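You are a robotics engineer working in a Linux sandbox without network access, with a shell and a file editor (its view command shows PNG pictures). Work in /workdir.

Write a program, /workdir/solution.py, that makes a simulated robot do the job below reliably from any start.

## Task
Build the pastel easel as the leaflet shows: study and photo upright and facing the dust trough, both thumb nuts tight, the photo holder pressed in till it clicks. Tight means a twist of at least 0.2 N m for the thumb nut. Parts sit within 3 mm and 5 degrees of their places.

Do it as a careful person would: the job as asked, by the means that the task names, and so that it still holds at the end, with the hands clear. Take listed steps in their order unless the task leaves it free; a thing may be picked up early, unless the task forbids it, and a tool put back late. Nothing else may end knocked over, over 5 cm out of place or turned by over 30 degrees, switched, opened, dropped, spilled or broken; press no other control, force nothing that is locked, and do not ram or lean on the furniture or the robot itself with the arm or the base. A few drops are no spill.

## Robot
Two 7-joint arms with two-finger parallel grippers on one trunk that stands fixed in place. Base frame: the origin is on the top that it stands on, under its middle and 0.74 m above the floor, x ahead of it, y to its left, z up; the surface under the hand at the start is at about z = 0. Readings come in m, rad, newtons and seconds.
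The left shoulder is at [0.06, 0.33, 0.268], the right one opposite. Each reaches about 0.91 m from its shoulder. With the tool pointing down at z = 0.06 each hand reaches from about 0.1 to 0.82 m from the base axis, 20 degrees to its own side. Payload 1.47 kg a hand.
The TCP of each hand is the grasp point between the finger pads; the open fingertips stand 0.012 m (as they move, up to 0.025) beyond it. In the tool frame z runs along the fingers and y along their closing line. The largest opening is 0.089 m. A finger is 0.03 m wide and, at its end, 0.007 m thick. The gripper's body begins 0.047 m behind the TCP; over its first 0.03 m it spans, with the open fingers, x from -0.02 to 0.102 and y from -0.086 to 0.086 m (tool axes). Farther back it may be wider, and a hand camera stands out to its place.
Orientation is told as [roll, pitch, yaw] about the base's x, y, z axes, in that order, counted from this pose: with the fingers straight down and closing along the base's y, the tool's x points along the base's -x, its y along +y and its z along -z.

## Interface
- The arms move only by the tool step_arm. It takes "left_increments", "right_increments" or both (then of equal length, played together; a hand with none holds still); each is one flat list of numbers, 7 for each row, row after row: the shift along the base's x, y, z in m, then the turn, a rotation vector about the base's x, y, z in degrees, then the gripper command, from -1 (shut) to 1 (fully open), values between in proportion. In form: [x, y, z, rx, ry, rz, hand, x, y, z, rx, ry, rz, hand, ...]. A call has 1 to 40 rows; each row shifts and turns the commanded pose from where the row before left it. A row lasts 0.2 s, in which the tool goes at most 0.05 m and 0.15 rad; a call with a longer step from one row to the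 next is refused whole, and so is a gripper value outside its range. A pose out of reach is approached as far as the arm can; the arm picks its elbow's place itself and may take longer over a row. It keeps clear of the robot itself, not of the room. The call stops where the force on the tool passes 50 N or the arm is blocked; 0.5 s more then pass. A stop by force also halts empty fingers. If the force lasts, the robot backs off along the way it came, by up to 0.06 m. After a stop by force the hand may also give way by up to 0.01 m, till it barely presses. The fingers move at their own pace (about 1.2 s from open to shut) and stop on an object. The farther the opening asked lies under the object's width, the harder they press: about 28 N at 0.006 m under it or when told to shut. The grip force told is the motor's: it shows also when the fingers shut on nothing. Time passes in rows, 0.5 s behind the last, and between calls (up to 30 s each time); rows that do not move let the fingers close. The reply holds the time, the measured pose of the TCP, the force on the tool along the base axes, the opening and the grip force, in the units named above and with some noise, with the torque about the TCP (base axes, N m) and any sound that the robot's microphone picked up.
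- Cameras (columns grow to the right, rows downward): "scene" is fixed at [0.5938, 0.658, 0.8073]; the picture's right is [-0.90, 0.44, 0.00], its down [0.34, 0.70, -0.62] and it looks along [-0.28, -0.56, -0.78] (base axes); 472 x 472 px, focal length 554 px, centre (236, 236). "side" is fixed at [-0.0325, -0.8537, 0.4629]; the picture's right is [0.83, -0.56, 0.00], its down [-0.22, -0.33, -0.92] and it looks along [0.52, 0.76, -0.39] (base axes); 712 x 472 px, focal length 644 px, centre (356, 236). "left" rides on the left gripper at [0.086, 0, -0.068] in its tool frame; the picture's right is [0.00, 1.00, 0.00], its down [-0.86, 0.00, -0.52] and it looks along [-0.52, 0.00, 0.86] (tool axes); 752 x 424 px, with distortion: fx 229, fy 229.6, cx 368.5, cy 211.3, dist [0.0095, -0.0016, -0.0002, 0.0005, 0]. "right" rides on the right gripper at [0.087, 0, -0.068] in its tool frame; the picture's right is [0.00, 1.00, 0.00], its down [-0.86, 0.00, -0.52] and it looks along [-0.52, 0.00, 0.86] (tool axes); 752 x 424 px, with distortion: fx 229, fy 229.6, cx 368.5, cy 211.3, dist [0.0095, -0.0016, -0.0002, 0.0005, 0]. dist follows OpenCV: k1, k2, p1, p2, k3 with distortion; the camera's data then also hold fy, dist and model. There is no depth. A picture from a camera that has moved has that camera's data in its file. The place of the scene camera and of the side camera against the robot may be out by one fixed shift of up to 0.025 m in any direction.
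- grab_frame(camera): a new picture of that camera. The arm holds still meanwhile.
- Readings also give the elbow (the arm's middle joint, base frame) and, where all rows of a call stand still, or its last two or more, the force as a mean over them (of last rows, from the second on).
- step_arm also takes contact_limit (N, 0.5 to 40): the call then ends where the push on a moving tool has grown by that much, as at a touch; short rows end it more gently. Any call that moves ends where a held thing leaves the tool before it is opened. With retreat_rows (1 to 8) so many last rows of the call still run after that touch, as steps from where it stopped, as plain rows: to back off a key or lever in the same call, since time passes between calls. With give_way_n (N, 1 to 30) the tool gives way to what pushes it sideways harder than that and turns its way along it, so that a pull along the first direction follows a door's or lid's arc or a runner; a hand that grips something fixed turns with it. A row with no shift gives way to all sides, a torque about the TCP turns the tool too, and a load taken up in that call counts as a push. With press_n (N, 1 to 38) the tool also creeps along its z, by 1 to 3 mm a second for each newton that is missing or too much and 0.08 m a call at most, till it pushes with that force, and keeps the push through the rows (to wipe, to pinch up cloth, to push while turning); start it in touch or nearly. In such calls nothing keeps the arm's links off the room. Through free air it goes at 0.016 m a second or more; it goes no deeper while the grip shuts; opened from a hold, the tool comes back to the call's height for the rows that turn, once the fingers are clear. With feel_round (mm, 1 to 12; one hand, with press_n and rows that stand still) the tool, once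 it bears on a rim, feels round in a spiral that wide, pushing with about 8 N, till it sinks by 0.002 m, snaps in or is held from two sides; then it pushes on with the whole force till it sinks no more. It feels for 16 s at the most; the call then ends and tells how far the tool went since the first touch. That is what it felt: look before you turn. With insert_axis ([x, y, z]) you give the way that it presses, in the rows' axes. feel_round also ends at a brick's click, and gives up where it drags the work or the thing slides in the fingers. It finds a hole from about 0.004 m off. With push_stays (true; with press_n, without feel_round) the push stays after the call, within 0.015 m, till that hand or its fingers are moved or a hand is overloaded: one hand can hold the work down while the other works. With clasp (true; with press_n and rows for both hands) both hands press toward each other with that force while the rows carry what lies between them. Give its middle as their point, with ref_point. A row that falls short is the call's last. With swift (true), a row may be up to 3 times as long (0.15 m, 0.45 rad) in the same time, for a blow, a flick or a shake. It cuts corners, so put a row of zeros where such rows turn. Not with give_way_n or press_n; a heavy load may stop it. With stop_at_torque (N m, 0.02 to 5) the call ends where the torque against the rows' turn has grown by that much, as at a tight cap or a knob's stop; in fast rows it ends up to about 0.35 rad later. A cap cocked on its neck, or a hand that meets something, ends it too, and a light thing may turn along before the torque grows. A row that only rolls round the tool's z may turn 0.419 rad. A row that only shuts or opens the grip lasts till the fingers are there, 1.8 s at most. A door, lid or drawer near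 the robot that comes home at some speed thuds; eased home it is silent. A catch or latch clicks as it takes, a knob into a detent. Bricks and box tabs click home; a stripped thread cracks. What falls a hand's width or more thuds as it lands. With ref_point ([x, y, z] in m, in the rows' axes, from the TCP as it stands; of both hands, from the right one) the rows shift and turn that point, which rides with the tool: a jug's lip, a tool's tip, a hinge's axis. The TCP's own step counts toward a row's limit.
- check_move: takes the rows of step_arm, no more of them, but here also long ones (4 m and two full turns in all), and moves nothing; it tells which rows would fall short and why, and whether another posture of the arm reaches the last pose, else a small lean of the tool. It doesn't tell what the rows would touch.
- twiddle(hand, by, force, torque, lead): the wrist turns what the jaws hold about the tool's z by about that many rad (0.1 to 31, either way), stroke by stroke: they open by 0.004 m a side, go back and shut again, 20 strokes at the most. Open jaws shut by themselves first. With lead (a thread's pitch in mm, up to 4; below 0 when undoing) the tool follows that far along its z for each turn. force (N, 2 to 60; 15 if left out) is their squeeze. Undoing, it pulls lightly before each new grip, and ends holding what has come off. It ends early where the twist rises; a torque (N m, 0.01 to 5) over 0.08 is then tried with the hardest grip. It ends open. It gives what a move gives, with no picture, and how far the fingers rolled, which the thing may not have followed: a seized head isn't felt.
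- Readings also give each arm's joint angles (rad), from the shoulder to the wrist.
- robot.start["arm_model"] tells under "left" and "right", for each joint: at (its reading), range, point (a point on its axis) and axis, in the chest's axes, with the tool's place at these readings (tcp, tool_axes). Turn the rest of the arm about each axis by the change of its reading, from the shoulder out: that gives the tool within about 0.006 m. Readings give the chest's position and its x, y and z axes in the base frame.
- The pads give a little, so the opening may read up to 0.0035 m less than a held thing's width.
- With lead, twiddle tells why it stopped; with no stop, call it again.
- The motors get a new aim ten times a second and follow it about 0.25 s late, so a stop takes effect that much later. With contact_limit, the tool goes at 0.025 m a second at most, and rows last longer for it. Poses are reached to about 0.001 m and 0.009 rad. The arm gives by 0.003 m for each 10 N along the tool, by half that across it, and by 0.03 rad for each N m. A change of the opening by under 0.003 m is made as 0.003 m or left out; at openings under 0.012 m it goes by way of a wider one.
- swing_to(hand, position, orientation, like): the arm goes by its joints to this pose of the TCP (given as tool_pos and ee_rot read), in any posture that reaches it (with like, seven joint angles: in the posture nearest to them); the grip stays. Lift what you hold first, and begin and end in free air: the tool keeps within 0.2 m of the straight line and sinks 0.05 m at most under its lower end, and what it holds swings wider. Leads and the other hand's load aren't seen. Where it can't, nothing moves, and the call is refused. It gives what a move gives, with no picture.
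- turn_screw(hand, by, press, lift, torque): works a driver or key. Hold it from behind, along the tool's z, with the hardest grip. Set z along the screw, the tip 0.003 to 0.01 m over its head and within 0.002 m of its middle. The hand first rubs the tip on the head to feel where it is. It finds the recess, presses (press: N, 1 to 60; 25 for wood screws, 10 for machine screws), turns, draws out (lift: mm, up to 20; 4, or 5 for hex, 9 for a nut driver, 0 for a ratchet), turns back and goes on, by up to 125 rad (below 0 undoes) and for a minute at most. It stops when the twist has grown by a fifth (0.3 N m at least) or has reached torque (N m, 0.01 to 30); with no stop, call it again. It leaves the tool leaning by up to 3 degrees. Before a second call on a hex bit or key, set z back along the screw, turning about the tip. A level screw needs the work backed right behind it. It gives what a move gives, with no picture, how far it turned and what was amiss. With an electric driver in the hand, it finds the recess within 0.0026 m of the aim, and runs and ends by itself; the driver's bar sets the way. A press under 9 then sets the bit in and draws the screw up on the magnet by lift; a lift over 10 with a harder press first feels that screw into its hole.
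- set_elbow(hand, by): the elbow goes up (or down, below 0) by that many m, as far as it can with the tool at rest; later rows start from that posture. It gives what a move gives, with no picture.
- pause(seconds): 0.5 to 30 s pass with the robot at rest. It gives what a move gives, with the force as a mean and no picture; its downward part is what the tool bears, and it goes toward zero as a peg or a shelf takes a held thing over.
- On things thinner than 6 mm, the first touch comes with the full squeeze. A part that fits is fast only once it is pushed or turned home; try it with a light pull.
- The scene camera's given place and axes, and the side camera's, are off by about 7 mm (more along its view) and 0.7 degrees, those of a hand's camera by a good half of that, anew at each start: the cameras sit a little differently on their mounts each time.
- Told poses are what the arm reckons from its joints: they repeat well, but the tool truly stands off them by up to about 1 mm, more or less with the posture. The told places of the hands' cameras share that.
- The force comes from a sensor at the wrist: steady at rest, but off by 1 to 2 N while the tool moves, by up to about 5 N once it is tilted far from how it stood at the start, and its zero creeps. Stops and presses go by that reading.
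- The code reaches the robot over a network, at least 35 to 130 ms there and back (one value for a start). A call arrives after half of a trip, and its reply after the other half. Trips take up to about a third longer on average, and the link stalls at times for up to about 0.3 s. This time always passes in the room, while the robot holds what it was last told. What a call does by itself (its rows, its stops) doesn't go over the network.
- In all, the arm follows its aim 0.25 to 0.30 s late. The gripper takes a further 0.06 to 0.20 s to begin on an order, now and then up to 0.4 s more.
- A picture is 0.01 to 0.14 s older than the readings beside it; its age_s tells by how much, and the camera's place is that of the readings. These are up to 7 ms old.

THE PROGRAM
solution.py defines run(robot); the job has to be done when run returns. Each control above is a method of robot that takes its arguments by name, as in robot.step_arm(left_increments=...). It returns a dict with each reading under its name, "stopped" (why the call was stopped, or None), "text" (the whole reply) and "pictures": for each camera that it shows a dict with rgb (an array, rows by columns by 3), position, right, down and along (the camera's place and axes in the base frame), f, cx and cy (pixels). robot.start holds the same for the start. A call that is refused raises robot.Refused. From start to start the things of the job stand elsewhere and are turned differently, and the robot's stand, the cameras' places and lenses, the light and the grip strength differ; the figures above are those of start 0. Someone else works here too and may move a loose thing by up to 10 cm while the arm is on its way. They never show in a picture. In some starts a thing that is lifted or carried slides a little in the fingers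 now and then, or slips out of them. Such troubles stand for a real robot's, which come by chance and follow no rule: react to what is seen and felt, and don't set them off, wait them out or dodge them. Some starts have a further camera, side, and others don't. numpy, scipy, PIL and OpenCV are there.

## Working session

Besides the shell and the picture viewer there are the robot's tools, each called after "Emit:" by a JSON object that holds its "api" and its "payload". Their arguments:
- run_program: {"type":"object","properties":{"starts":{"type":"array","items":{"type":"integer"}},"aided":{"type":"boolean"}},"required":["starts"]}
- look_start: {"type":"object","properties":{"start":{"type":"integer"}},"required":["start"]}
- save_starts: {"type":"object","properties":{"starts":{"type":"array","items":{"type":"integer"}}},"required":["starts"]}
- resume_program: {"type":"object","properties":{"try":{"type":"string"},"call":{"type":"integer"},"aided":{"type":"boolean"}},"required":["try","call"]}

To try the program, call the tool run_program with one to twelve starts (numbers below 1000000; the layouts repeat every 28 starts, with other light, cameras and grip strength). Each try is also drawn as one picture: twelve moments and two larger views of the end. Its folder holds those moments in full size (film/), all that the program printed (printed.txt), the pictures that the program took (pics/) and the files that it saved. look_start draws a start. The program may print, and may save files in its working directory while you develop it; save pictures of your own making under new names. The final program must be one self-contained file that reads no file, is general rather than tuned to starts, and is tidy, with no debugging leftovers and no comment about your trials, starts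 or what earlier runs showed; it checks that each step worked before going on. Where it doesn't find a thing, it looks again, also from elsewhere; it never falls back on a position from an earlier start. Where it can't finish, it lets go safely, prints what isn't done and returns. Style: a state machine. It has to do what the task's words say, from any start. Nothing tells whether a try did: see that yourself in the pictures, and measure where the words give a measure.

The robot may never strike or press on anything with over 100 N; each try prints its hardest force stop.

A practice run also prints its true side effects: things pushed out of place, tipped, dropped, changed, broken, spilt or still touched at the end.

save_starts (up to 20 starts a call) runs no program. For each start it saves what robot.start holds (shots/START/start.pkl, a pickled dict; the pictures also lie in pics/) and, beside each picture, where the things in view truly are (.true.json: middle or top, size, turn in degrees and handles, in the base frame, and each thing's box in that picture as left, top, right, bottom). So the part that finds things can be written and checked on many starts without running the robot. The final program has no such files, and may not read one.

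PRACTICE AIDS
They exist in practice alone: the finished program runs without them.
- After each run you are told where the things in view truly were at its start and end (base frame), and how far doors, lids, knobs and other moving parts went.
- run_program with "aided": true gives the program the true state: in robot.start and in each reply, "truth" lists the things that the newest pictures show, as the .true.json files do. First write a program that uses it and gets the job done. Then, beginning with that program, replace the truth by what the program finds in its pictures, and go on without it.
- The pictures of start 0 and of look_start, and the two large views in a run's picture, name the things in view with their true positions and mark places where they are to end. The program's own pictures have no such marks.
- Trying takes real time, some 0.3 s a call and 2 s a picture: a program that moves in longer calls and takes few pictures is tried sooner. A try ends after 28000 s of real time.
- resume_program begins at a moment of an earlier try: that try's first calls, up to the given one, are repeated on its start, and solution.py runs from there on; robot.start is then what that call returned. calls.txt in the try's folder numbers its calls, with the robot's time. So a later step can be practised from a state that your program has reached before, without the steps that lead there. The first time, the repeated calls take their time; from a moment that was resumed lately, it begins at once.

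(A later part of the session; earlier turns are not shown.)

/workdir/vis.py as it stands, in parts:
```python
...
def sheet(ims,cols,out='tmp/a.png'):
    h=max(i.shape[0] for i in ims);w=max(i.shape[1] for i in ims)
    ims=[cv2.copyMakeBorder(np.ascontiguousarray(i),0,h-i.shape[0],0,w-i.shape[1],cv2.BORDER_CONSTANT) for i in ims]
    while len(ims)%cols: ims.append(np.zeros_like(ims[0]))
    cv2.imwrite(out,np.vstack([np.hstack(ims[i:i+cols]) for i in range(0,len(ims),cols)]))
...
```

```bash
cd /workdir; for s in 18 11 10; do echo "#### $s"; sed -n '/step 2/,$p' runs/011_start$s/log.txt | sed 's/the force on the tool changed by as much as was asked; the commanded pose now lies on the row.s line, as far along as the tool got/TOUCH/' | grep -v '^left_\|^right_\|^chest\|^time_s\|down None\|up None' | cut -c1-260; done
```

```text
#### 18
[117] === step 2 ledge
[117] plan ledge 3.72 left 0 1 8
[124]   fit 11 ledge 
      sup 0.87 n 132.0 off [ 0.64 -0.36 -1.17  0.31  1.53 -0.04] sd [0.41 0.43 0.47 1.38 0.42 0.08]
[131] shut 0.0221 [-0.6  0.1  0.6] 27.3
[133] lift None 0.0221 [ 0.  -0.5 -1.1]
[141]   fit 12 base post 1 post 2 ledge 
      sup 0.81 n 104.0 off [ 0.32 -0.02 -0.19  0.   -0.   -0.18] sd [0.43 0.14 0.4  0.05 0.05 0.1 ] 
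      sup 0.00 n 0.0 off [0. 0. 0. 0. 0. 0.] sd [1.  1.  0.5 0.3 0.3 1.5] 
      sup 0.00 n 0.0 off [0. 0. 0. 0. 0. 0.] sd [1.  1.  0.5 0.3 0.3 1.5] 
      sup 0.76 n 44.0 off [-0.45  0.28 -0.13 -0.03 -0.55  0.21] sd [1.31 0.11 0.41 0.39 0.36 0.09]
[142]   fit 13 base post 1 post 2 ledge 
      sup 0.81 n 102.0 off [ 0.06 -0.06  0.03  0.   -0.    0.02] sd [0.41 0.14 0.37 0.05 0.05 0.1 ] 
      sup 0.00 n 0.0 off [0. 0. 0. 0. 0. 0.] sd [1.  1.  0.5 0.3 0.3 1.5] 
      sup 0.00 n 0.0 off [0. 0. 0. 0. 0. 0.] sd [1.  1.  0.5 0.3 0.3 1.5] 
      sup 0.77 n 43.0 off [-0.46  0.12 -0.08  0.    0.18  0.  ] sd [1.31 0.11 0.41 0.39 0.37 0.09]
[144] aim [  0.21   0.07 151.34] [-0.09 -0.2  -0.24] [-0.1 -0.2 -1.2] [ 0.01 -0.02  0.01] 0.0221
[146] None [  0.71   0.12 144.04] [-0.09 -0.2  -0.24] [-0.2 -0.1 -1.2] [ 0.   -0.05  0.01] 0.0221
[154] None [0.37 0.24 3.44] [-0.14 -0.2   0.27] [-0.3 -0.2 -1.3] [ 0.01 -0.05  0.01] 0.0221
[156] stopped in row 7 (left hand): TOUCH [0.28 0.14 0.17] [ 0.03 -0.14 -0.24] [-0.1 -0.1 -0.4] [-0.12  0.01  0.  ] 0.0221
[161]   fit 14 ledge 
      sup 0.82 n 50.0 off [-0.    0.24 -0.29 -0.07 -0.15  0.01] sd [1.   0.28 0.97 0.97 0.98 0.21]
[161] === step 3 study
[161] plan study 0.5 left 1 0 4
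[170]   fit 15 study 
      sup 0.50 n 132.0 off [ 0.35 -0.41 -0.17  0.23 -0.15  0.56] sd [0.79 0.44 0.67 0.34 0.81 0.11]
[177] shut 0.0053 [-1.4 -0.3 -0.5] 26.4
[179] lift None 0.005 [ 0.  -0.4 -1.4]
[187]   fit 16 base post 1 post 2 study 
      sup 0.79 n 204.0 off [ 0.26  0.06 -0.32  0.   -0.    0.07] sd [0.13 0.15 0.37 0.05 0.05 0.08] 
      sup 0.95 n 20.0 off [-0.93  0.23  0.01 -0.03 -0.1  -0.22] sd [0.45 0.37 0.49 0.28 0.28 0.99] 
      sup 0.93 n 17.0 off [-0.05 -0.67  0.    0.05 -0.   -0.31] sd [1.   0.42 0.5  0.27 0.3  1.44] 
      sup 0.87 n 24.0 off [ 0.05  0.21 -0.3   0.02 -0.11  0.3 ] sd [0.25 0.16 1.27 0.4  1.19 0.14]
[188]   fit 17 base post 1 post 2 study 
      sup 0.80 n 197.0 off [ 0.04 -0.15 -0.03  0.   -0.   -0.  ] sd [0.12 0.14 0.36 0.05 0.05 0.08] 
      sup 0.96 n 22.0 off [ 0.03  0.17 -0.09 -0.02  0.    0.07] sd [0.4  0.37 0.48 0.28 0.28 0.95] 
      sup 0.93 n 13.0 off [-0.02 -0.23 -0.    0.04 -0.   -0.11] sd [1.   0.45 0.5  0.28 0.3  1.44] 
      sup 0.89 n 24.0 off [-0.13  0.12 -0.45  0.01  0.03 -0.03] sd [0.24 0.16 1.26 0.4  1.18 0.14]
[190] aim [ -0.26   0.79 123.99] [0.43 0.08 0.31] [ 0.2 -0.6 -1.3] [0.08 0.03 0.01] 0.005
[192] None [ -0.23   0.69 116.09] [0.43 0.02 0.19] [ 0.3 -0.4 -1.2] [0.07 0.02 0.  ] 0.005
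[198] None [-0.27  1.08  2.99] [0.43 0.02 0.19] [ 0.4 -0.3 -1.2] [ 0.09 -0.04  0.  ] 0.005
[200] stopped in row 6 (left hand): TOUCH [0.02 0.87 0.79] [ 0.43 -0.21  0.19] [ 0.3 -0.6  0.2] [ 0.2   0.01 -0.01] 0.005
[205]   fit 18 study 
      sup 0.92 n 50.0 off [-0.    0.25  0.12 -0.26  0.02  0.3 ] sd [1.   0.73 1.   0.7  1.   0.18]
[205] === step 4 rail
[205] plan rail 5.1 left 1 1 8
[212]   fit 19 rail 
      sup 0.83 n 226.0 off [ 0.2   0.23 -0.11  0.02 -0.02  0.09] sd [0.29 0.31 0.32 1.19 0.14 0.05]
[219] shut 0.0281 [ 0.2 -0.5 -0.2] 27.4
[221] lift None 0.0281 [ 0.3 -0.2 -1. ]
[227]   fit 20 base post 1 post 2 rail 
      sup 0.82 n 97.0 off [-0.15  0.11  0.06  0.   -0.    0.  ] sd [0.19 0.23 0.45 0.05 0.05 0.1 ] 
      sup 0.00 n 0.0 off [0. 0. 0. 0. 0. 0.] sd [1.  1.  0.5 0.3 0.3 1.5] 
      sup 0.00 n 0.0 off [0. 0. 0. 0. 0. 0.] sd [1.  1.  0.5 0.3 0.3 1.5] 
      sup 0.86 n 64.0 off [-0.45  0.11  0.86 -0.03  0.15 -0.05] sd [0.18 0.11 0.2  0.38 0.35 0.06]
[228]   fit 21 base post 1 post 2 rail 
      sup 0.81 n 101.0 off [ 0.08 -0.15  0.02  0.   -0.   -0.01] sd [0.19 0.22 0.39 0.05 0.05 0.09] 
      sup 0.00 n 0.0 off [0. 0. 0. 0. 0. 0.] sd [1.  1.  0.5 0.3 0.3 1.5] 
      sup 0.00 n 0.0 off [0. 0. 0. 0. 0. 0.] sd [1.  1.  0.5 0.3 0.3 1.5] 
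      sup 0.85 n 65.0 off [ 0.24 -0.24 -0.05  0.14  0.3  -0.  ] sd [0.21 0.12 0.21 0.38 0.36 0.06]
[230] aim [ 0.14 -0.   29.41] [-0.11  0.13  0.06] [ 0.  -0.7 -1. ] [ 0.11 -0.01  0.01] 0.0281
[232] None [ 0.54  0.04 21.91] [-0.11  0.13  0.06] [ 0.  -0.4 -0.9] [0.07 0.   0.01] 0.0281
[234] None [ 0.25 -0.09  2.01] [-0.11  0.13  0.06] [ 0.1 -0.3 -1.1] [0.04 0.01 0.01] 0.0281
[236] stopped in row 5 (left hand): TOUCH [ 1.25 -0.18  1.21] [-0.06 -0.04  0.06] [0.4 0.  0.5] [-0.08  0.02  0.02] 0.0281
[239]   fit 22 rail 
      sup 0.75 n 100.0 off [-0.22  0.15  0.74 -0.02  0.    0.02] sd [0.21 0.14 0.47 0.95 0.28 0.08]
[239] === step 5 nut 1
[239] plan nut 1 3.97 left 0 10 180
[250]   fit 23 nut 1 
      sup 0.82 n 102.0 off [ 0.59 -0.49 -0.32 -0.04 -0.77 -0.06] sd [0.45 0.31 0.58 1.13 0.98 3.  ]
[257] shut 0.0267 [ 0.  -0.4 -0.2] 27.7
[259] lift None 0.0267 [ 0.  -0.4 -1.1]
[265]   fit 24 base post 1 post 2 nut 1 
      sup 0.89 n 166.0 off [-0.31  0.04  0.57 -0.   -0.01  0.11] sd [0.14 0.1  0.27 0.05 0.05 0.07] 
      sup 0.84 n 60.0 off [-0.03 -0.86  0.08  0.08 -0.01  0.11] sd [0.7  0.27 0.41 0.15 0.27 0.5 ] 
      sup 0.81 n 60.0 off [-0.42  0.12 -0.21  0.12 -0.07 -0.45] sd [0.25 0.52 0.47 0.26 0.15 1.12] 
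      sup 0.86 n 46.0 off [-1.07  0.46  0.4  -0.16  1.28  0.  ] sd [0.49 0.15 0.62 0.36 0.8  0.4 ]
[267]   fit 25 base post 1 post 2 nut 1 
      sup 0.88 n 156.0 off [-0.25  0.19  0.07  0.   -0.    0.01] sd [0.13 0.09 0.24 0.05 0.05 0.07] 
      sup 0.86 n 60.0 off [-0.   -0.19 -0.02  0.05  0.02  0.  ] sd [0.74 0.29 0.39 0.14 0.27 0.45] 
      sup 0.84 n 48.0 off [-0.27  0.88 -0.   -0.04  0.03 -0.17] sd [0.26 0.61 0.5  0.29 0.15 1.16] 
      sup 0.88 n 46.0 off [ 0.02  0.2  -0.1  -0.    0.77 -0.01] sd [0.48 0.15 0.61 0.36 0.77 0.4 ]
[269] aim [-0.33 -0.27 16.15] [-0.35 -0.07 -0.23] [ 0.3 -0.2 -1. ] [0.05 0.03 0.02] 0.0267
[271] None [-0.44  0.01  8.35] [-0.35 -0.13 -0.23] [-0.2 -0.3 -0.9] [ 0.06 -0.01  0.01] 0.0267
[272] stopped in row 2 (left hand): TOUCH [0.03 0.68 6.85] [-0.35 -0.01 -0.23] [ 0.1 -0.3 -0.5] [ 0.02 -0.03  0.02] 0.0267
[338] None time_s: 338.1
fingers rolled: 19.548
strokes: 7
[338] tw [-1.06 -1.62  2.65] [ -4.68   2.1  139.75] [ 0.  -0.6 -0.9] [ 0.11 -0.01  0.  ] 0.0403
[401] None time_s: 401.2
fingers rolled: 15.708
strokes: 6
[401] tw [-1.97  0.9  -0.35] [ -4.74   2.36 139.63] [-0.1 -0.6 -0.8] [ 0.1  -0.03  0.  ] 0.0403
[427] the twist at the wrist rose to the torque asked for time_s: 426.6
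fingers rolled: 2.426
strokes: 3
stopped: the twist at the wrist rose to the torque asked for
[427] tw [-2.1   0.92 -0.33] [   4.49   -2.26 -161.82] [ 0.  -0.9 -0.8] [ 0.13 -0.02  0.  ] 0.0399
[434]   fit 26 nut 1 
      sup 0.85 n 53.0 off [-0.09 -0.63  0.28 -0.04 -0.21 -0.  ] sd [0.41 0.15 0.75 0.93 0.88 2.  ]
[434] === step 6 nut 2
[434] plan nut 2 4.6 left 3 5 128
[443]   fit 27 nut 2 
      sup 0.70 n 104.0 off [-0.44 -0.42  0.    0.41  0.47 -0.04] sd [0.4  0.39 0.59 1.21 1.23 2.99]
[450] shut 0.0261 [ 0.2 -1.  -0.6] 27.9
[451] lift None 0.0261 [ 0.1 -0.8 -1.2]
[460]   fit 28 base post 1 post 2 nut 2 
      sup 0.64 n 160.0 off [ 0.68  0.38 -0.46  0.    0.   -0.09] sd [0.17 0.23 0.47 0.05 0.05 0.12] 
      sup 0.82 n 54.0 off [ 0.67  0.05 -0.03  0.04  0.05  0.12] sd [0.52 0.23 0.48 0.15 0.26 1.25] 
      sup 0.00 n 0.0 off [0. 0. 0. 0. 0. 0.] sd [1.  1.  0.5 0.3 0.3 1.5] 
      sup 0.88 n 46.0 off [-1.68  0.29  0.25 -0.09 -0.22 -0.  ] sd [0.48 0.15 0.6  0.36 0.76 0.4 ]
[462]   fit 29 base post 1 post 2 nut 2 
      sup 0.66 n 156.0 off [-0.04 -0.12 -0.16  0.    0.01 -0.05] sd [0.16 0.24 0.45 0.05 0.05 0.13] 
      sup 0.91 n 44.0 off [ 0.44  0.13 -0.   -0.05  0.04  0.06] sd [0.58 0.24 0.5  0.15 0.29 1.27] 
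      sup 0.00 n 0.0 off [0. 0. 0. 0. 0. 0.] sd [1.  1.  0.5 0.3 0.3 1.5] 
      sup 0.88 n 46.0 off [-0.13  0.24  0.49 -0.07 -0.1  -0.01] sd [0.48 0.15 0.63 0.36 0.77 0.4 ]
[463] aim [ 0.12 -0.21 15.72] [-0.37 -0.14 -0.2 ] [-0.3 -1.1 -1.1] [ 0.16 -0.06  0.02] 0.0261
[466] None [-0.08 -0.3   7.02] [-0.37 -0.14 -0.2 ] [ 0.1 -1.  -2.6] [ 0.1  -0.02  0.01] 0.0261
[467] stopped in row 2 (left hand): TOUCH [-0.14  0.17  7.01] [-0.53 -0.14 -0.15] [ 0.6 -0.7 -0.6] [ 0.14 -0.02  0.01] 0.0261
[532] None time_s: 532.2
fingers rolled: 21.118
strokes: 7
[532] tw [-2.32 -1.39  2.66] [-0.33  0.79 49.42] [ 0.  -0.6 -0.7] [ 0.1  -0.02  0.02] 0.0393
[604] the twist at the wrist rose to the torque asked for time_s: 603.6
fingers rolled: 16.057
strokes: 7
stopped: the twist at the wrist rose to the torque asked for
[604] tw [-3.48 -1.95  1.07] [ 0.12  1.01 43.8 ] [ 0.1 -0.5 -0.8] [0.09 0.   0.01] 0.0393
[608]   fit 30 nut 2 
      sup 0.89 n 51.0 off [-1.29 -0.27  0.52  0.35  0.12  0.  ] sd [0.31 0.31 0.76 0.9  0.89 2.  ]
#### 11
[112] === step 2 ledge
[112] plan ledge 6.3 right 0 0 8
[127]   fit 11 ledge 
      sup 0.90 n 128.0 off [ 0.34  1.19 -0.92  0.   -0.07 -0.52] sd [0.41 0.41 0.44 1.27 0.4  0.07]
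[134] shut 0.022 [ 0.   0.  -0.3] 28.2
[135] lift None 0.022 [-0.2  0.2 -0.9]
[141]   fit 12 base post 1 post 2 ledge 
      sup 0.94 n 99.0 off [ 0.9   2.45 -0.55  0.   -0.    0.19] sd [0.43 0.13 0.36 0.05 0.05 0.09] 
      sup 0.00 n 0.0 off [0. 0. 0. 0. 0. 0.] sd [1.  1.  0.5 0.3 0.3 1.5] 
      sup 0.00 n 0.0 off [0. 0. 0. 0. 0. 0.] sd [1.  1.  0.5 0.3 0.3 1.5] 
      sup 0.64 n 48.0 off [-0.45  0.68  0.38 -0.13 -0.42  0.01] sd [1.31 0.11 0.38 0.39 0.34 0.1 ]
[142]   fit 13 base post 1 post 2 ledge 
      sup 0.95 n 96.0 off [-0.06  0.15 -0.07  0.   -0.    0.01] sd [0.42 0.12 0.32 0.05 0.05 0.08] 
      sup 0.00 n 0.0 off [0. 0. 0. 0. 0. 0.] sd [1.  1.  0.5 0.3 0.3 1.5] 
      sup 0.00 n 0.0 off [0. 0. 0. 0. 0. 0.] sd [1.  1.  0.5 0.3 0.3 1.5] 
      sup 0.83 n 46.0 off [-0.29  0.26  0.5  -0.05 -0.59 -0.06] sd [1.24 0.09 0.32 0.39 0.31 0.08]
[144] aim [ -0.19   0.12 151.93] [-0.11 -0.09 -0.1 ] [-0.2  0.  -0.7] [ 0.   -0.04  0.  ] 0.022
[146] None [ -0.26   0.74 146.25] [ 0.07  0.71 -0.1 ] [ 0.3 -0.4  3.2] [0.08 0.39 0.02] 0.022
[153] stopped in row 33 (right hand): TOUCH [ 0.8   0.1  20.32] [-0.34 -0.61 -0.04] [ 0.3  1.  -1.4] [0.04 0.   0.05] 0.022
[157]   fit 14 ledge 
      sup 0.86 n 55.0 off [ 0.41  1.29 -0.48 -0.3  -0.02 -0.29] sd [0.46 0.27 0.96 0.97 0.97 0.17]
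[157] === step 3 study
[157] plan study 0.18 left 1 0 4
[172]   fit 15 study 
      sup 0.51 n 116.0 off [-0.27 -0.45 -0.1   0.13  0.75 -0.12] sd [0.66 1.41 0.66 1.33 0.68 0.1 ]
[179] shut 0.0049 [-0.1  0.2  0. ] 26.3
[180] lift None 0.0049 [ 0.1  0.1 -0.9]
[186]   fit 16 base post 1 post 2 study 
      sup 0.86 n 204.0 off [-0.33 -1.86  0.06 -0.   -0.   -0.26] sd [0.12 0.14 0.34 0.05 0.05 0.08] 
      sup 0.81 n 25.0 off [-1.25  0.77  0.06 -0.08 -0.14  1.55] sd [0.39 0.39 0.49 0.28 0.28 0.99] 
      sup 0.86 n 18.0 off [ 0.05  0.67 -0.   -0.03  0.    0.31] sd [1.   0.42 0.5  0.27 0.3  1.44] 
      sup 0.50 n 28.0 off [-0.1   0.31 -0.84  0.04  0.71  0.09] sd [0.23 0.13 1.38 0.4  1.4  0.14]
[188]   fit 17 base post 1 post 2 study 
      sup 0.85 n 194.0 off [ 0.01  0.13  0.33  0.   -0.   -0.  ] sd [0.13 0.13 0.31 0.05 0.05 0.08] 
      sup 0.93 n 28.0 off [-0.03 -0.14  0.12  0.01  0.    0.36] sd [0.36 0.37 0.48 0.28 0.28 0.68] 
      sup 0.84 n 15.0 off [ 0.01  0.16 -0.   -0.01  0.    0.08] sd [1.   0.44 0.5  0.28 0.3  1.44] 
      sup 0.86 n 24.0 off [-0.04 -0.02  0.27 -0.   -0.    0.19] sd [0.17 0.15 1.26 0.4  1.23 0.15]
[189] aim [ -0.19  -0.11 124.32] [ 0.03  0.15 -0.25] [ 0.1  0.2 -0.7] [-0.03  0.02  0.  ] 0.0049
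[191] None [  0.57   0.63 116.02] [ 0.03  0.15 -0.14] [ 0.   0.  -0.9] [ 0.   -0.01  0.  ] 0.0049
[198] None [ 0.   -0.    3.02] [ 0.03  0.15 -0.25] [ 0.   0.2 -0.8] [-0.03  0.01  0.  ] 0.0049
[199] None [-0.07  0.02  0.42] [ 0.15  0.1  -0.14] [-0.3  0.7  2.7] [ 0.05  0.04 -0.01] 0.0049
[204]   fit 18 study 
      sup 0.97 n 71.0 off [-0.   -0.37 -0.05  0.02  0.04 -0.37] sd [1.   0.18 1.   0.17 1.   0.13]
[204] === step 4 rail
[204] plan rail 0.46 right 0 0 8
[219]   fit 19 rail 
      sup 0.90 n 216.0 off [-0.52  1.03 -0.29  0.02  0.02 -0.48] sd [0.3  0.31 0.33 1.09 0.14 0.05]
[226] shut 0.0281 [ 0.  -0.4  0. ] 28.0
[228] lift None 0.0281 [ 0.3 -0.2 -0.9]
[233]   fit 20 base post 1 post 2 rail 
      sup 0.91 n 129.0 off [-0.3   1.2  -0.23  0.   -0.01  0.33] sd [0.17 0.13 0.3  0.05 0.05 0.07] 
      sup 0.00 n 0.0 off [0. 0. 0. 0. 0. 0.] sd [1.  1.  0.5 0.3 0.3 1.5] 
      sup 0.00 n 0.0 off [0. 0. 0. 0. 0. 0.] sd [1.  1.  0.5 0.3 0.3 1.5] 
      sup 0.89 n 97.0 off [-0.64  0.48  0.53 -0.27  0.07 -0.  ] sd [0.11 0.11 0.14 0.36 0.09 0.05]
[235]   fit 21 base post 1 post 2 rail 
      sup 0.90 n 115.0 off [-0.    0.15  0.02  0.   -0.    0.  ] sd [0.18 0.13 0.31 0.05 0.05 0.07] 
      sup 0.00 n 0.0 off [0. 0. 0. 0. 0. 0.] sd [1.  1.  0.5 0.3 0.3 1.5] 
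      sup 0.00 n 0.0 off [0. 0. 0. 0. 0. 0.] sd [1.  1.  0.5 0.3 0.3 1.5] 
      sup 0.87 n 97.0 off [ 0.14  0.31 -0.13 -0.16  0.01 -0.12] sd [0.12 0.11 0.14 0.36 0.09 0.05]
[236] aim [ 0.41 -0.09 30.17] [-0.26 -0.15 -0.21] [-0.3 -0.3 -0.7] [ 0.04 -0.04  0.  ] 0.0281
[238] None [ 0.31  0.27 23.17] [-0.32 -0.61 -0.09] [0.1 0.1 1.7] [ 0.01 -0.18  0.01] 0.0281
[240] stopped in row 5 (right hand): TOUCH [ 0.54  0.38 14.87] [ 0.26 -0.04 -0.21] [-0.6 -0.4  0.8] [ 0.04  0.02 -0.01] 0.0281
[243]   fit 22 rail 
      sup 0.50 n 100.0 off [ 0.23  0.45  1.8  -0.16  0.5  -0.14] sd [0.24 0.16 0.64 0.99 0.54 0.1 ]
[243] === step 5 nut 1
[243] plan nut 1 1.44 left 4 4 180
[258]   fit 23 nut 1 
      sup 0.81 n 107.0 off [-0.41 -0.16  0.12  0.08 -0.08  0.04] sd [0.45 0.31 0.59 1.14 1.04 3.  ]
[265] shut 0.0267 [0.3 0.2 0.2] 27.9
[266] lift None 0.0267 [ 0.2  0.1 -0.4]
[271]   fit 24 base post 1 post 2 nut 1 
      sup 0.85 n 161.0 off [-0.13 -0.27  0.09  0.    0.   -0.3 ] sd [0.14 0.2  0.45 0.05 0.05 0.1 ] 
      sup 0.61 n 55.0 off [ 0.73 -0.97 -0.    0.1  -0.01  0.42] sd [0.6  0.28 0.49 0.18 0.28 1.39] 
      sup 0.00 n 0.0 off [0. 0. 0. 0. 0. 0.] sd [1.  1.  0.5 0.3 0.3 1.5] 
      sup 0.83 n 53.0 off [-1.22 -0.04  0.03  0.04  0.58 -0.  ] sd [0.47 0.14 0.58 0.36 0.76 0.4 ]
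[273]   fit 25 base post 1 post 2 nut 1 
      sup 0.88 n 157.0 off [-0.28  0.05  0.04  0.    0.   -0.01] sd [0.14 0.2  0.43 0.05 0.05 0.11] 
      sup 0.62 n 52.0 off [ 0.21  1.01  0.02 -0.23 -0.06 -0.53] sd [0.55 0.27 0.47 0.18 0.26 1.34] 
      sup 0.00 n 0.0 off [0. 0. 0. 0. 0. 0.] sd [1.  1.  0.5 0.3 0.3 1.5] 
      sup 0.63 n 52.0 off [-1.39 -0.17  0.88  0.1   0.32  0.01] sd [0.59 0.16 0.66 0.36 1.05 0.4 ]
[274] aim [ 0.96 -1.62 22.24] [-0.26 -0.1  -0.18] [-2.4  2.1 21.3] [0.08 0.02 0.02] 0.0273
[276] stopped in row 6 (left hand): TOUCH [ 1.53 -3.12 21.13] [-0.66 -0.33 -0.11] [-0.9  0.2  1.7] [-0.02  0.05 -0.02] 0.0275
[299] the grip shut on nothing time_s: 299.4
heard: thud
fingers rolled: 3.857
strokes: 2
stopped: the grip shut on nothing
[299] tw [ 6.34 -4.97 11.72] [ -1.23  -0.22 -40.56] [0.2 0.2 0. ] [-0.02  0.03  0.01] 0.0
[304]   fit 26 nut 1 
      sup 0.37 n 53.0 off [-0.3   1.28  0.1   0.12 -0.01  0.  ] sd [0.49 0.22 0.86 0.96 0.95 2.  ]
[304] === step 6 nut 2
[304] plan nut 2 1.49 left 7 13 112
[310]   fit 27 nut 2 
      sup 0.83 n 108.0 off [ 0.8  -0.88 -0.45  0.38 -0.19  0.06] sd [0.39 0.39 0.58 1.02 1.01 3.  ]
[317] shut 0.0261 [0.  0.4 0.1] 27.9
[318] lift None 0.0261 [ 0.2  0.3 -0.2]
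[323]   fit 28 base post 1 post 2 nut 2 
      sup 0.90 n 90.0 off [ 0.11 -1.95  0.11 -0.    0.    0.03] sd [0.34 0.19 0.45 0.05 0.05 0.13] 
      sup 0.00 n 0.0 off [0. 0. 0. 0. 0. 0.] sd [1.  1.  0.5 0.3 0.3 1.5] 
      sup 0.23 n 14.0 off [ 0.34 -0.45 -0.05  0.07  0.05  0.  ] sd [0.74 0.56 0.49 0.27 0.28 1.5 ] 
      sup 0.91 n 40.0 off [-0.69  0.07 -0.2   0.04  0.65 -0.  ] sd [0.51 0.15 0.63 0.36 0.78 0.4 ]
[325]   fit 29 base post 1 post 2 nut 2 
      sup 0.89 n 89.0 off [-0.3   0.21  0.1   0.   -0.    0.03] sd [0.32 0.19 0.41 0.05 0.05 0.13] 
      sup 0.00 n 0.0 off [0. 0. 0. 0. 0. 0.] sd [1.  1.  0.5 0.3 0.3 1.5] 
      sup 0.47 n 12.0 off [ 0.06 -1.28 -0.    0.18  0.01 -0.07] sd [0.99 0.45 0.5  0.27 0.3  1.4 ] 
      sup 0.90 n 39.0 off [-0.67 -0.04 -0.06  0.1   0.25 -0.  ] sd [0.52 0.15 0.65 0.36 0.78 0.4 ]
[326] aim [-0.38  0.2  16.2 ] [ 0.2   0.08 -0.25] [ 0.3  0.3 -0.2] [-0.03  0.05  0.  ] 0.0261
[329] None [-0.57 -0.16  8.5 ] [ 0.2   0.08 -0.13] [ 0.4  0.2 -0.1] [0.   0.08 0.01] 0.0261
[330] stopped in row 2 (left hand): TOUCH [-0.5   0.37  7.  ] [ 0.12  0.16 -0.13] [0.3 0.3 0.6] [0.03 0.07 0.  ] 0.0261
[397] None time_s: 397.1
fingers rolled: 20.595
strokes: 7
[397] tw [-2.18  1.79  5.27] [-0.71  1.47 79.85] [0.2 0.  0. ] [0.   0.03 0.01] 0.0391
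[461] None time_s: 461.2
fingers rolled: 15.708
strokes: 6
[461] tw [-2.2   0.63  3.27] [ 0.04  1.53 79.86] [ 0.3  0.1 -0.2] [-0.02  0.04  0.  ] 0.0391
[485] the twist at the wrist rose to the torque asked for time_s: 485.0
fingers rolled: 1.571
strokes: 3
stopped: the twist at the wrist rose to the torque asked for
[485] tw [-3.35  0.46  2.37] [ -0.57   1.91 152.85] [ 0.3  0.2 -0.2] [-0.03  0.05 -0.01] 0.0397
[490]   fit 30 nut 2 
      sup 0.32 n 53.0 off [ 0.32  0.13  0.38 -0.06  0.02 -0.  ] sd [0.54 0.25 0.71 0.93 0.88 2.  ]
#### 10
[111] === step 2 ledge
[111] plan ledge 3.12 right 0 0 8
[126]   fit 11 ledge 
      sup 0.76 n 141.0 off [ 0.71 -0.32 -0.12 -1.19 -5.03  0.35] sd [0.44 0.34 0.49 0.78 0.63 0.11]
[133] shut 0.022 [-0.4  0.   0. ] 28.5
[135] lift None 0.022 [-0.2 -0.1 -1. ]
[140]   fit 12 base post 1 post 2 ledge 
      sup 0.83 n 105.0 off [-0.72  0.41  0.59 -0.   -0.    0.  ] sd [0.46 0.13 0.37 0.05 0.05 0.09] 
      sup 0.00 n 0.0 off [0. 0. 0. 0. 0. 0.] sd [1.  1.  0.5 0.3 0.3 1.5] 
      sup 0.00 n 0.0 off [0. 0. 0. 0. 0. 0.] sd [1.  1.  0.5 0.3 0.3 1.5] 
      sup 0.57 n 49.0 off [-0.13 -0.14 -1.26  0.02 -1.41  0.14] sd [1.39 0.1  0.51 0.4  0.42 0.08]
[142]   fit 13 base post 1 post 2 ledge 
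      sup 0.81 n 103.0 off [-0.51 -0.09  0.16 -0.   -0.    0.  ] sd [0.45 0.12 0.34 0.05 0.05 0.09] 
      sup 0.00 n 0.0 off [0. 0. 0. 0. 0. 0.] sd [1.  1.  0.5 0.3 0.3 1.5] 
      sup 0.00 n 0.0 off [0. 0. 0. 0. 0. 0.] sd [1.  1.  0.5 0.3 0.3 1.5] 
      sup 0.69 n 53.0 off [ 0.01 -0.4   0.17  0.06 -0.2   0.01] sd [1.23 0.08 0.33 0.39 0.29 0.07]
[143] aim [ -0.11  -0.6  151.32] [-0.08 -0.29  0.21] [-0.3 -0.2 -0.6] [ 0.   -0.06 -0.01] 0.022
[145] None [ -0.33  -0.14 143.72] [-0.08 -0.29  0.21] [-0.2 -0.2 -0.9] [ 0.01 -0.05 -0.01] 0.022
[153] None [-0.24 -0.31  3.73] [ 0.15 -0.    0.15] [-1.1 -0.7 -0.6] [ 0.   -0.04 -0.06] 0.022
[155] stopped in row 7 (right hand): TOUCH [ 0.13 -0.15  0.39] [-0.08 -0.12  0.04] [-0.6 -0.5  0.3] [ 0.02 -0.07 -0.01] 0.022
[159]   fit 14 ledge 
      sup 0.92 n 50.0 off [-0.    0.14  0.04 -0.03 -0.07  0.19] sd [1.   0.27 0.97 0.97 0.97 0.17]
[159] === step 3 study
[159] plan study 0.16 left 1 0 4
[174]   fit 15 study 
      sup 0.54 n 122.0 off [-1.21 -0.46 -0.14  0.4  -0.15  0.36] sd [0.88 0.88 0.67 0.81 0.84 0.1 ]
[181] shut 0.0049 [-0.3  0.   0. ] 26.6
[182] lift None 0.0049 [-0.1 -0.1 -1.3]
[188]   fit 16 base post 1 post 2 study 
      sup 0.92 n 178.0 off [ 1.54  0.36 -0.66  0.   -0.    0.02] sd [0.12 0.15 0.35 0.05 0.05 0.08] 
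      sup 0.92 n 26.0 off [-1.1  -0.23  0.05  0.02 -0.08  0.03] sd [0.37 0.4  0.49 0.28 0.27 0.86] 
      sup 0.79 n 20.0 off [ 0.03  0.42  0.    0.09 -0.01  0.19] sd [1.   0.42 0.5  0.27 0.3  1.44] 
      sup 0.97 n 27.0 off [ 0.06  0.25 -0.47 -0.03  0.23  0.11] sd [0.15 0.15 1.41 0.13 1.42 0.15]
[190]   fit 17 base post 1 post 2 study 
      sup 0.92 n 178.0 off [-0.05  0.17 -0.27  0.   -0.    0.01] sd [0.12 0.14 0.32 0.05 0.05 0.07] 
      sup 0.85 n 33.0 off [-0.1  -0.16  0.13 -0.03  0.04  0.24] sd [0.37 0.37 0.48 0.28 0.28 0.74] 
      sup 0.81 n 26.0 off [-0.11  0.65  0.    0.03 -0.    0.39] sd [1.   0.42 0.5  0.27 0.3  1.43] 
      sup 0.91 n 50.0 off [-0.19 -0.05  1.16  0.23 -0.84  0.16] sd [0.14 0.13 1.23 0.1  0.8  0.09]
[191] aim [ -0.49   0.42 124.1 ] [ 0.08  0.04 -0.18] [-0.1  0.  -0.8] [ 0.01 -0.01  0.03] 0.0049
[193] None [  1.99   0.36 118.8 ] [ 0.03 -0.82 -0.18] [-0.5  0.4  3.6] [-0.27 -0.26  0.01] 0.0049
[195] stopped in row 6 (left hand): TOUCH [ -1.94   0.09 103.51] [ 0.08  0.38 -0.24] [-2.2  1.4 -0.1] [0.12 0.18 0.  ] 0.0049
[198]   fit 18 study 
      sup 0.81 n 25.0 off [-0.01 -1.32  0.04  1.38 -0.01 -0.44] sd [1.   0.73 1.   0.7  1.   0.26]
[198] === step 4 rail
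[198] plan rail 1.1 right 1 0 8
[211]   fit 19 rail 
      sup 0.82 n 226.0 off [-0.65  0.67  0.27 -0.53 -0.18 -0.51] sd [0.29 0.31 0.32 1.11 0.14 0.05]
[218] shut 0.0281 [-0.5 -0.2 -0.2] 27.4
[219] lift None 0.0281 [-0.4 -0.3 -0.9]
[225]   fit 20 base post 1 post 2 rail 
      sup 0.12 n 103.0 off [ 1.04  0.8   0.03 -0.    0.   -0.27] sd [0.5  0.79 0.68 0.05 0.05 0.37] 
      sup 0.00 n 0.0 off [0. 0. 0. 0. 0. 0.] sd [1.  1.  0.5 0.3 0.3 1.5] 
      sup 0.00 n 0.0 off [0. 0. 0. 0. 0. 0.] sd [1.  1.  0.5 0.3 0.3 1.5] 
      sup 0.77 n 90.0 off [ 0.31  0.18 -0.08 -0.07  0.06 -0.67] sd [0.13 0.11 0.16 0.36 0.1  0.05]
[227]   fit 21 base post 1 post 2 rail 
      sup 0.12 n 106.0 off [-0.35  0.27  0.07 -0.    0.    0.12] sd [0.43 0.82 0.67 0.05 0.05 0.39] 
      sup 0.00 n 0.0 off [0. 0. 0. 0. 0. 0.] sd [1.  1.  0.5 0.3 0.3 1.5] 
      sup 0.00 n 0.0 off [0. 0. 0. 0. 0. 0.] sd [1.  1.  0.5 0.3 0.3 1.5] 
      sup 0.76 n 92.0 off [-0.06  0.19  0.28 -0.09 -0.09 -0.09] sd [0.14 0.11 0.16 0.37 0.11 0.05]
[228] aim [-2.08 -1.21 26.79] [-0.16 -0.53 -0.06] [ 6.6 -3.6  1.2] [ 0.23  0.13 -0.35] 0.0284
[230] None [-1.16 -0.35 20.48] [-0.16 -0.13 -0.01] [ 8.2 -5.4  3.8] [ 0.28  0.3  -0.25] 0.0284
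[232] stopped in row 5 (right hand): TOUCH [-0.4  -0.46  8.78] [-0.15  0.04 -0.18] [-0.6  0.  -1.1] [ 0.   -0.09 -0.01] 0.0284
[235]   fit 22 rail 
      sup 0.23 n 100.0 off [ 0.04  0.25 -0.01 -0.03  0.01 -0.05] sd [0.67 0.21 0.84 0.99 0.76 0.14]
[235] === step 5 nut 1
[235] plan nut 1 4.13 left 4 4 192
[252]   fit 23 nut 1 
      sup 0.75 n 102.0 off [ 0.11  0.17  0.23 -0.06  1.   -0.02] sd [0.47 0.31 0.59 1.27 1.17 3.  ]
[259] shut 0.0267 [ 0.3 -0.1  0. ] 27.8
[261] lift None 0.0267 [-0.2  0.1 -0.3]
[266]   fit 24 base post 1 post 2 nut 1 
      sup 0.08 n 160.0 off [-0.05 -0.45  0.05 -0.   -0.   -0.04] sd [0.8  0.51 0.67 0.05 0.05 0.39] 
      sup 0.36 n 56.0 off [-0.69 -0.26 -0.09  0.17 -0.06 -0.29] sd [0.62 0.31 0.48 0.19 0.27 1.34] 
      sup 0.78 n 4.0 off [-0.01  0.25  0.   -0.03 -0.    0.  ] sd [1.   0.63 0.5  0.28 0.3  1.5 ] 
      sup 0.80 n 53.0 off [-2.51  0.02  0.52 -0.04  1.48  0.  ] sd [0.53 0.15 0.63 0.36 0.82 0.4 ]
[268]   fit 25 base post 1 post 2 nut 1 
      sup 0.07 n 158.0 off [-0.39 -0.23  0.1  -0.    0.    0.28] sd [0.8  0.62 0.64 0.05 0.05 0.46] 
      sup 0.31 n 47.0 off [-0.14  0.27 -0.   -0.19  0.    0.2 ] sd [0.9  0.31 0.5  0.2  0.3  1.34] 
      sup 0.00 n 0.0 off [0. 0. 0. 0. 0. 0.] sd [1.  1.  0.5 0.3 0.3 1.5] 
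      sup 0.83 n 54.0 off [-0.3   0.01  0.7  -0.04  0.12  0.  ] sd [0.5  0.14 0.62 0.36 0.78 0.4 ]
[269] aim [-0.35 -0.15 16.4 ] [0.21 0.   0.05] [ 0.   0.  -0.4] [0.   0.   0.03] 0.0267
[272] None [ 0.09 -0.06  7.8 ] [0.21 0.   0.05] [-0.3  0.2 -0.2] [-0.03 -0.05  0.04] 0.0267
[273] None [0.38 0.04 3.2 ] [0.21 0.   0.05] [-0.1 -0.1 -0.4] [ 0.01 -0.01  0.03] 0.0267
[274] None [-0.54  0.09 -1.1 ] [0.21 0.   0.05] [-0.1  0.1 -0.5] [-0.01 -0.03  0.04] 0.0267
[295] the grip shut on nothing time_s: 295.2
heard: thud
fingers rolled: 2.793
strokes: 2
stopped: the grip shut on nothing
[295] tw [-0.52 -0.1  -4.9 ] [ 0.94  0.17 20.14] [ 0.  -0.1  0. ] [0.   0.01 0.04] 0.0
[299]   fit 26 nut 1 
      sup 0.31 n 53.0 off [-0.19  1.59 -0.1   0.1  -0.04  0.  ] sd [0.53 0.28 0.88 0.97 0.97 2.  ]
[299] === step 6 nut 2
[299] plan nut 2 4.15 left 2 14 128
[309]   fit 27 nut 2 
      sup 0.87 n 106.0 off [ 0.37  1.07 -0.1  -0.15 -0.25 -0.01] sd [0.31 0.45 0.58 0.96 1.11 3.  ]
[316] shut 0.0267 [0.1 0.8 0.1] 28.4
[317] lift None 0.0267 [-0.2  0.  -0.8]
[322]   fit 28 base post 1 post 2 nut 2 
      sup 0.17 n 167.0 off [-0.14  2.11  0.01 -0.    0.   -0.24] sd [0.35 0.47 0.65 0.05 0.05 0.28] 
      sup 0.00 n 0.0 off [0. 0. 0. 0. 0. 0.] sd [1.  1.  0.5 0.3 0.3 1.5] 
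      sup 0.29 n 56.0 off [-0.47  1.05  0.05  0.19  0.05 -1.05] sd [0.59 0.35 0.48 0.22 0.27 1.33] 
      sup 0.83 n 56.0 off [-1.02 -0.17  0.37  0.07  0.11 -0.  ] sd [0.47 0.13 0.57 0.36 0.84 0.4 ]
[324]   fit 29 base post 1 post 2 nut 2 
      sup 0.18 n 161.0 off [-1.22 -0.15  0.12 -0.    0.   -0.21] sd [0.32 0.42 0.61 0.05 0.05 0.24] 
      sup 0.00 n 0.0 off [0. 0. 0. 0. 0. 0.] sd [1.  1.  0.5 0.3 0.3 1.5] 
      sup 0.66 n 50.0 off [-0.69  2.16  0.02  0.09  0.   -0.75] sd [0.7  0.27 0.5  0.16 0.29 1.27] 
      sup 0.84 n 50.0 off [-0.55 -0.21  0.37  0.09 -0.24  0.  ] sd [0.49 0.14 0.61 0.36 0.84 0.4 ]
[325] aim [ 0.26  0.94 16.56] [-0.27  0.35 -0.01] [-0.2  0.1 -0.5] [-0.03 -0.04  0.02] 0.0267
[327] None [0.12 0.96 7.86] [-0.27  0.35 -0.01] [-0.1 -0.2 -0.8] [ 0.02 -0.02  0.03] 0.0267
[328] None [0.34 0.95 3.85] [-0.38  0.35 -0.01] [-0.1  0.  -0.5] [ 0.   -0.01  0.03] 0.0267
[330] None [-0.39  0.16 -1.24] [-0.27  0.35 -0.01] [ 0.1 -0.1 -0.4] [0.   0.01 0.03] 0.0267
[349] the grip shut on nothing time_s: 349.3
heard: thud
fingers rolled: 1.047
strokes: 1
stopped: the grip shut on nothing
[349] tw [-1.29 -0.87 -4.23] [  0.26   0.6  119.97] [-0.3  0.  -0.1] [-0.01 -0.04  0.03] 0.0
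[356]   fit 30 nut 2 
      sup 0.34 n 53.0 off [ 0.23  0.81  0.29 -0.12 -0.06 -0.  ] sd [0.25 0.51 0.84 0.96 0.97 2.  ]
```

View /workdir/runs/011_start10/film.png

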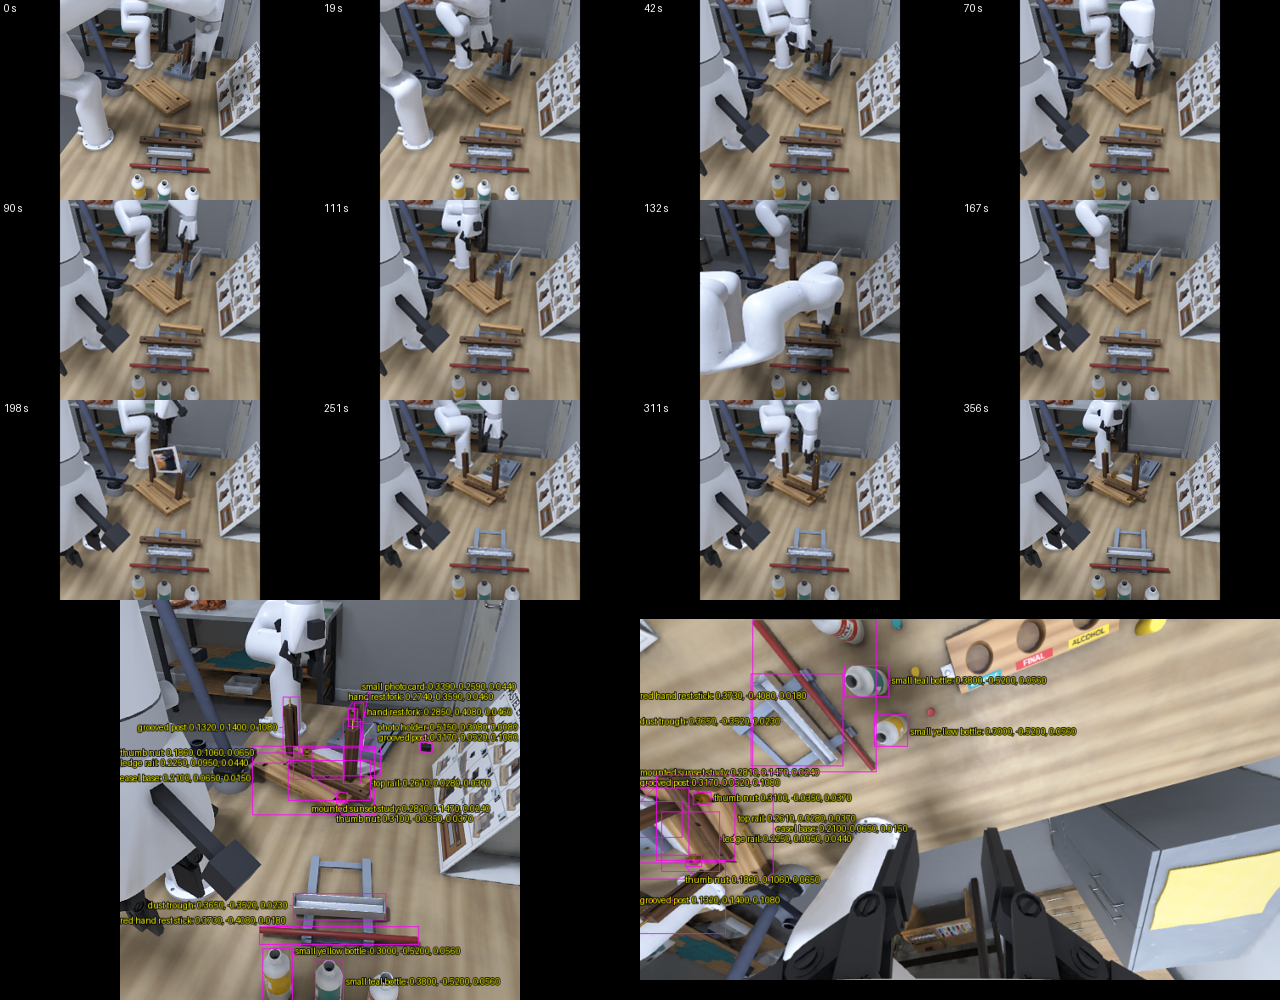

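```bash
cd /workdir
python - <<'E'
import cv2,numpy as np
from vis import *
ims=[cv2.resize(cv2.imread(f'runs/011_start{s}/fits/{n:03d}.jpg')[:848],None,fx=.62,fy=.62,interpolation=cv2.INTER_AREA) for s,n in ((11,13),(11,17),(11,21),(11,22),(10,17),(10,18))]
sheet(ims,2)
E
```

```text
(no output)
```

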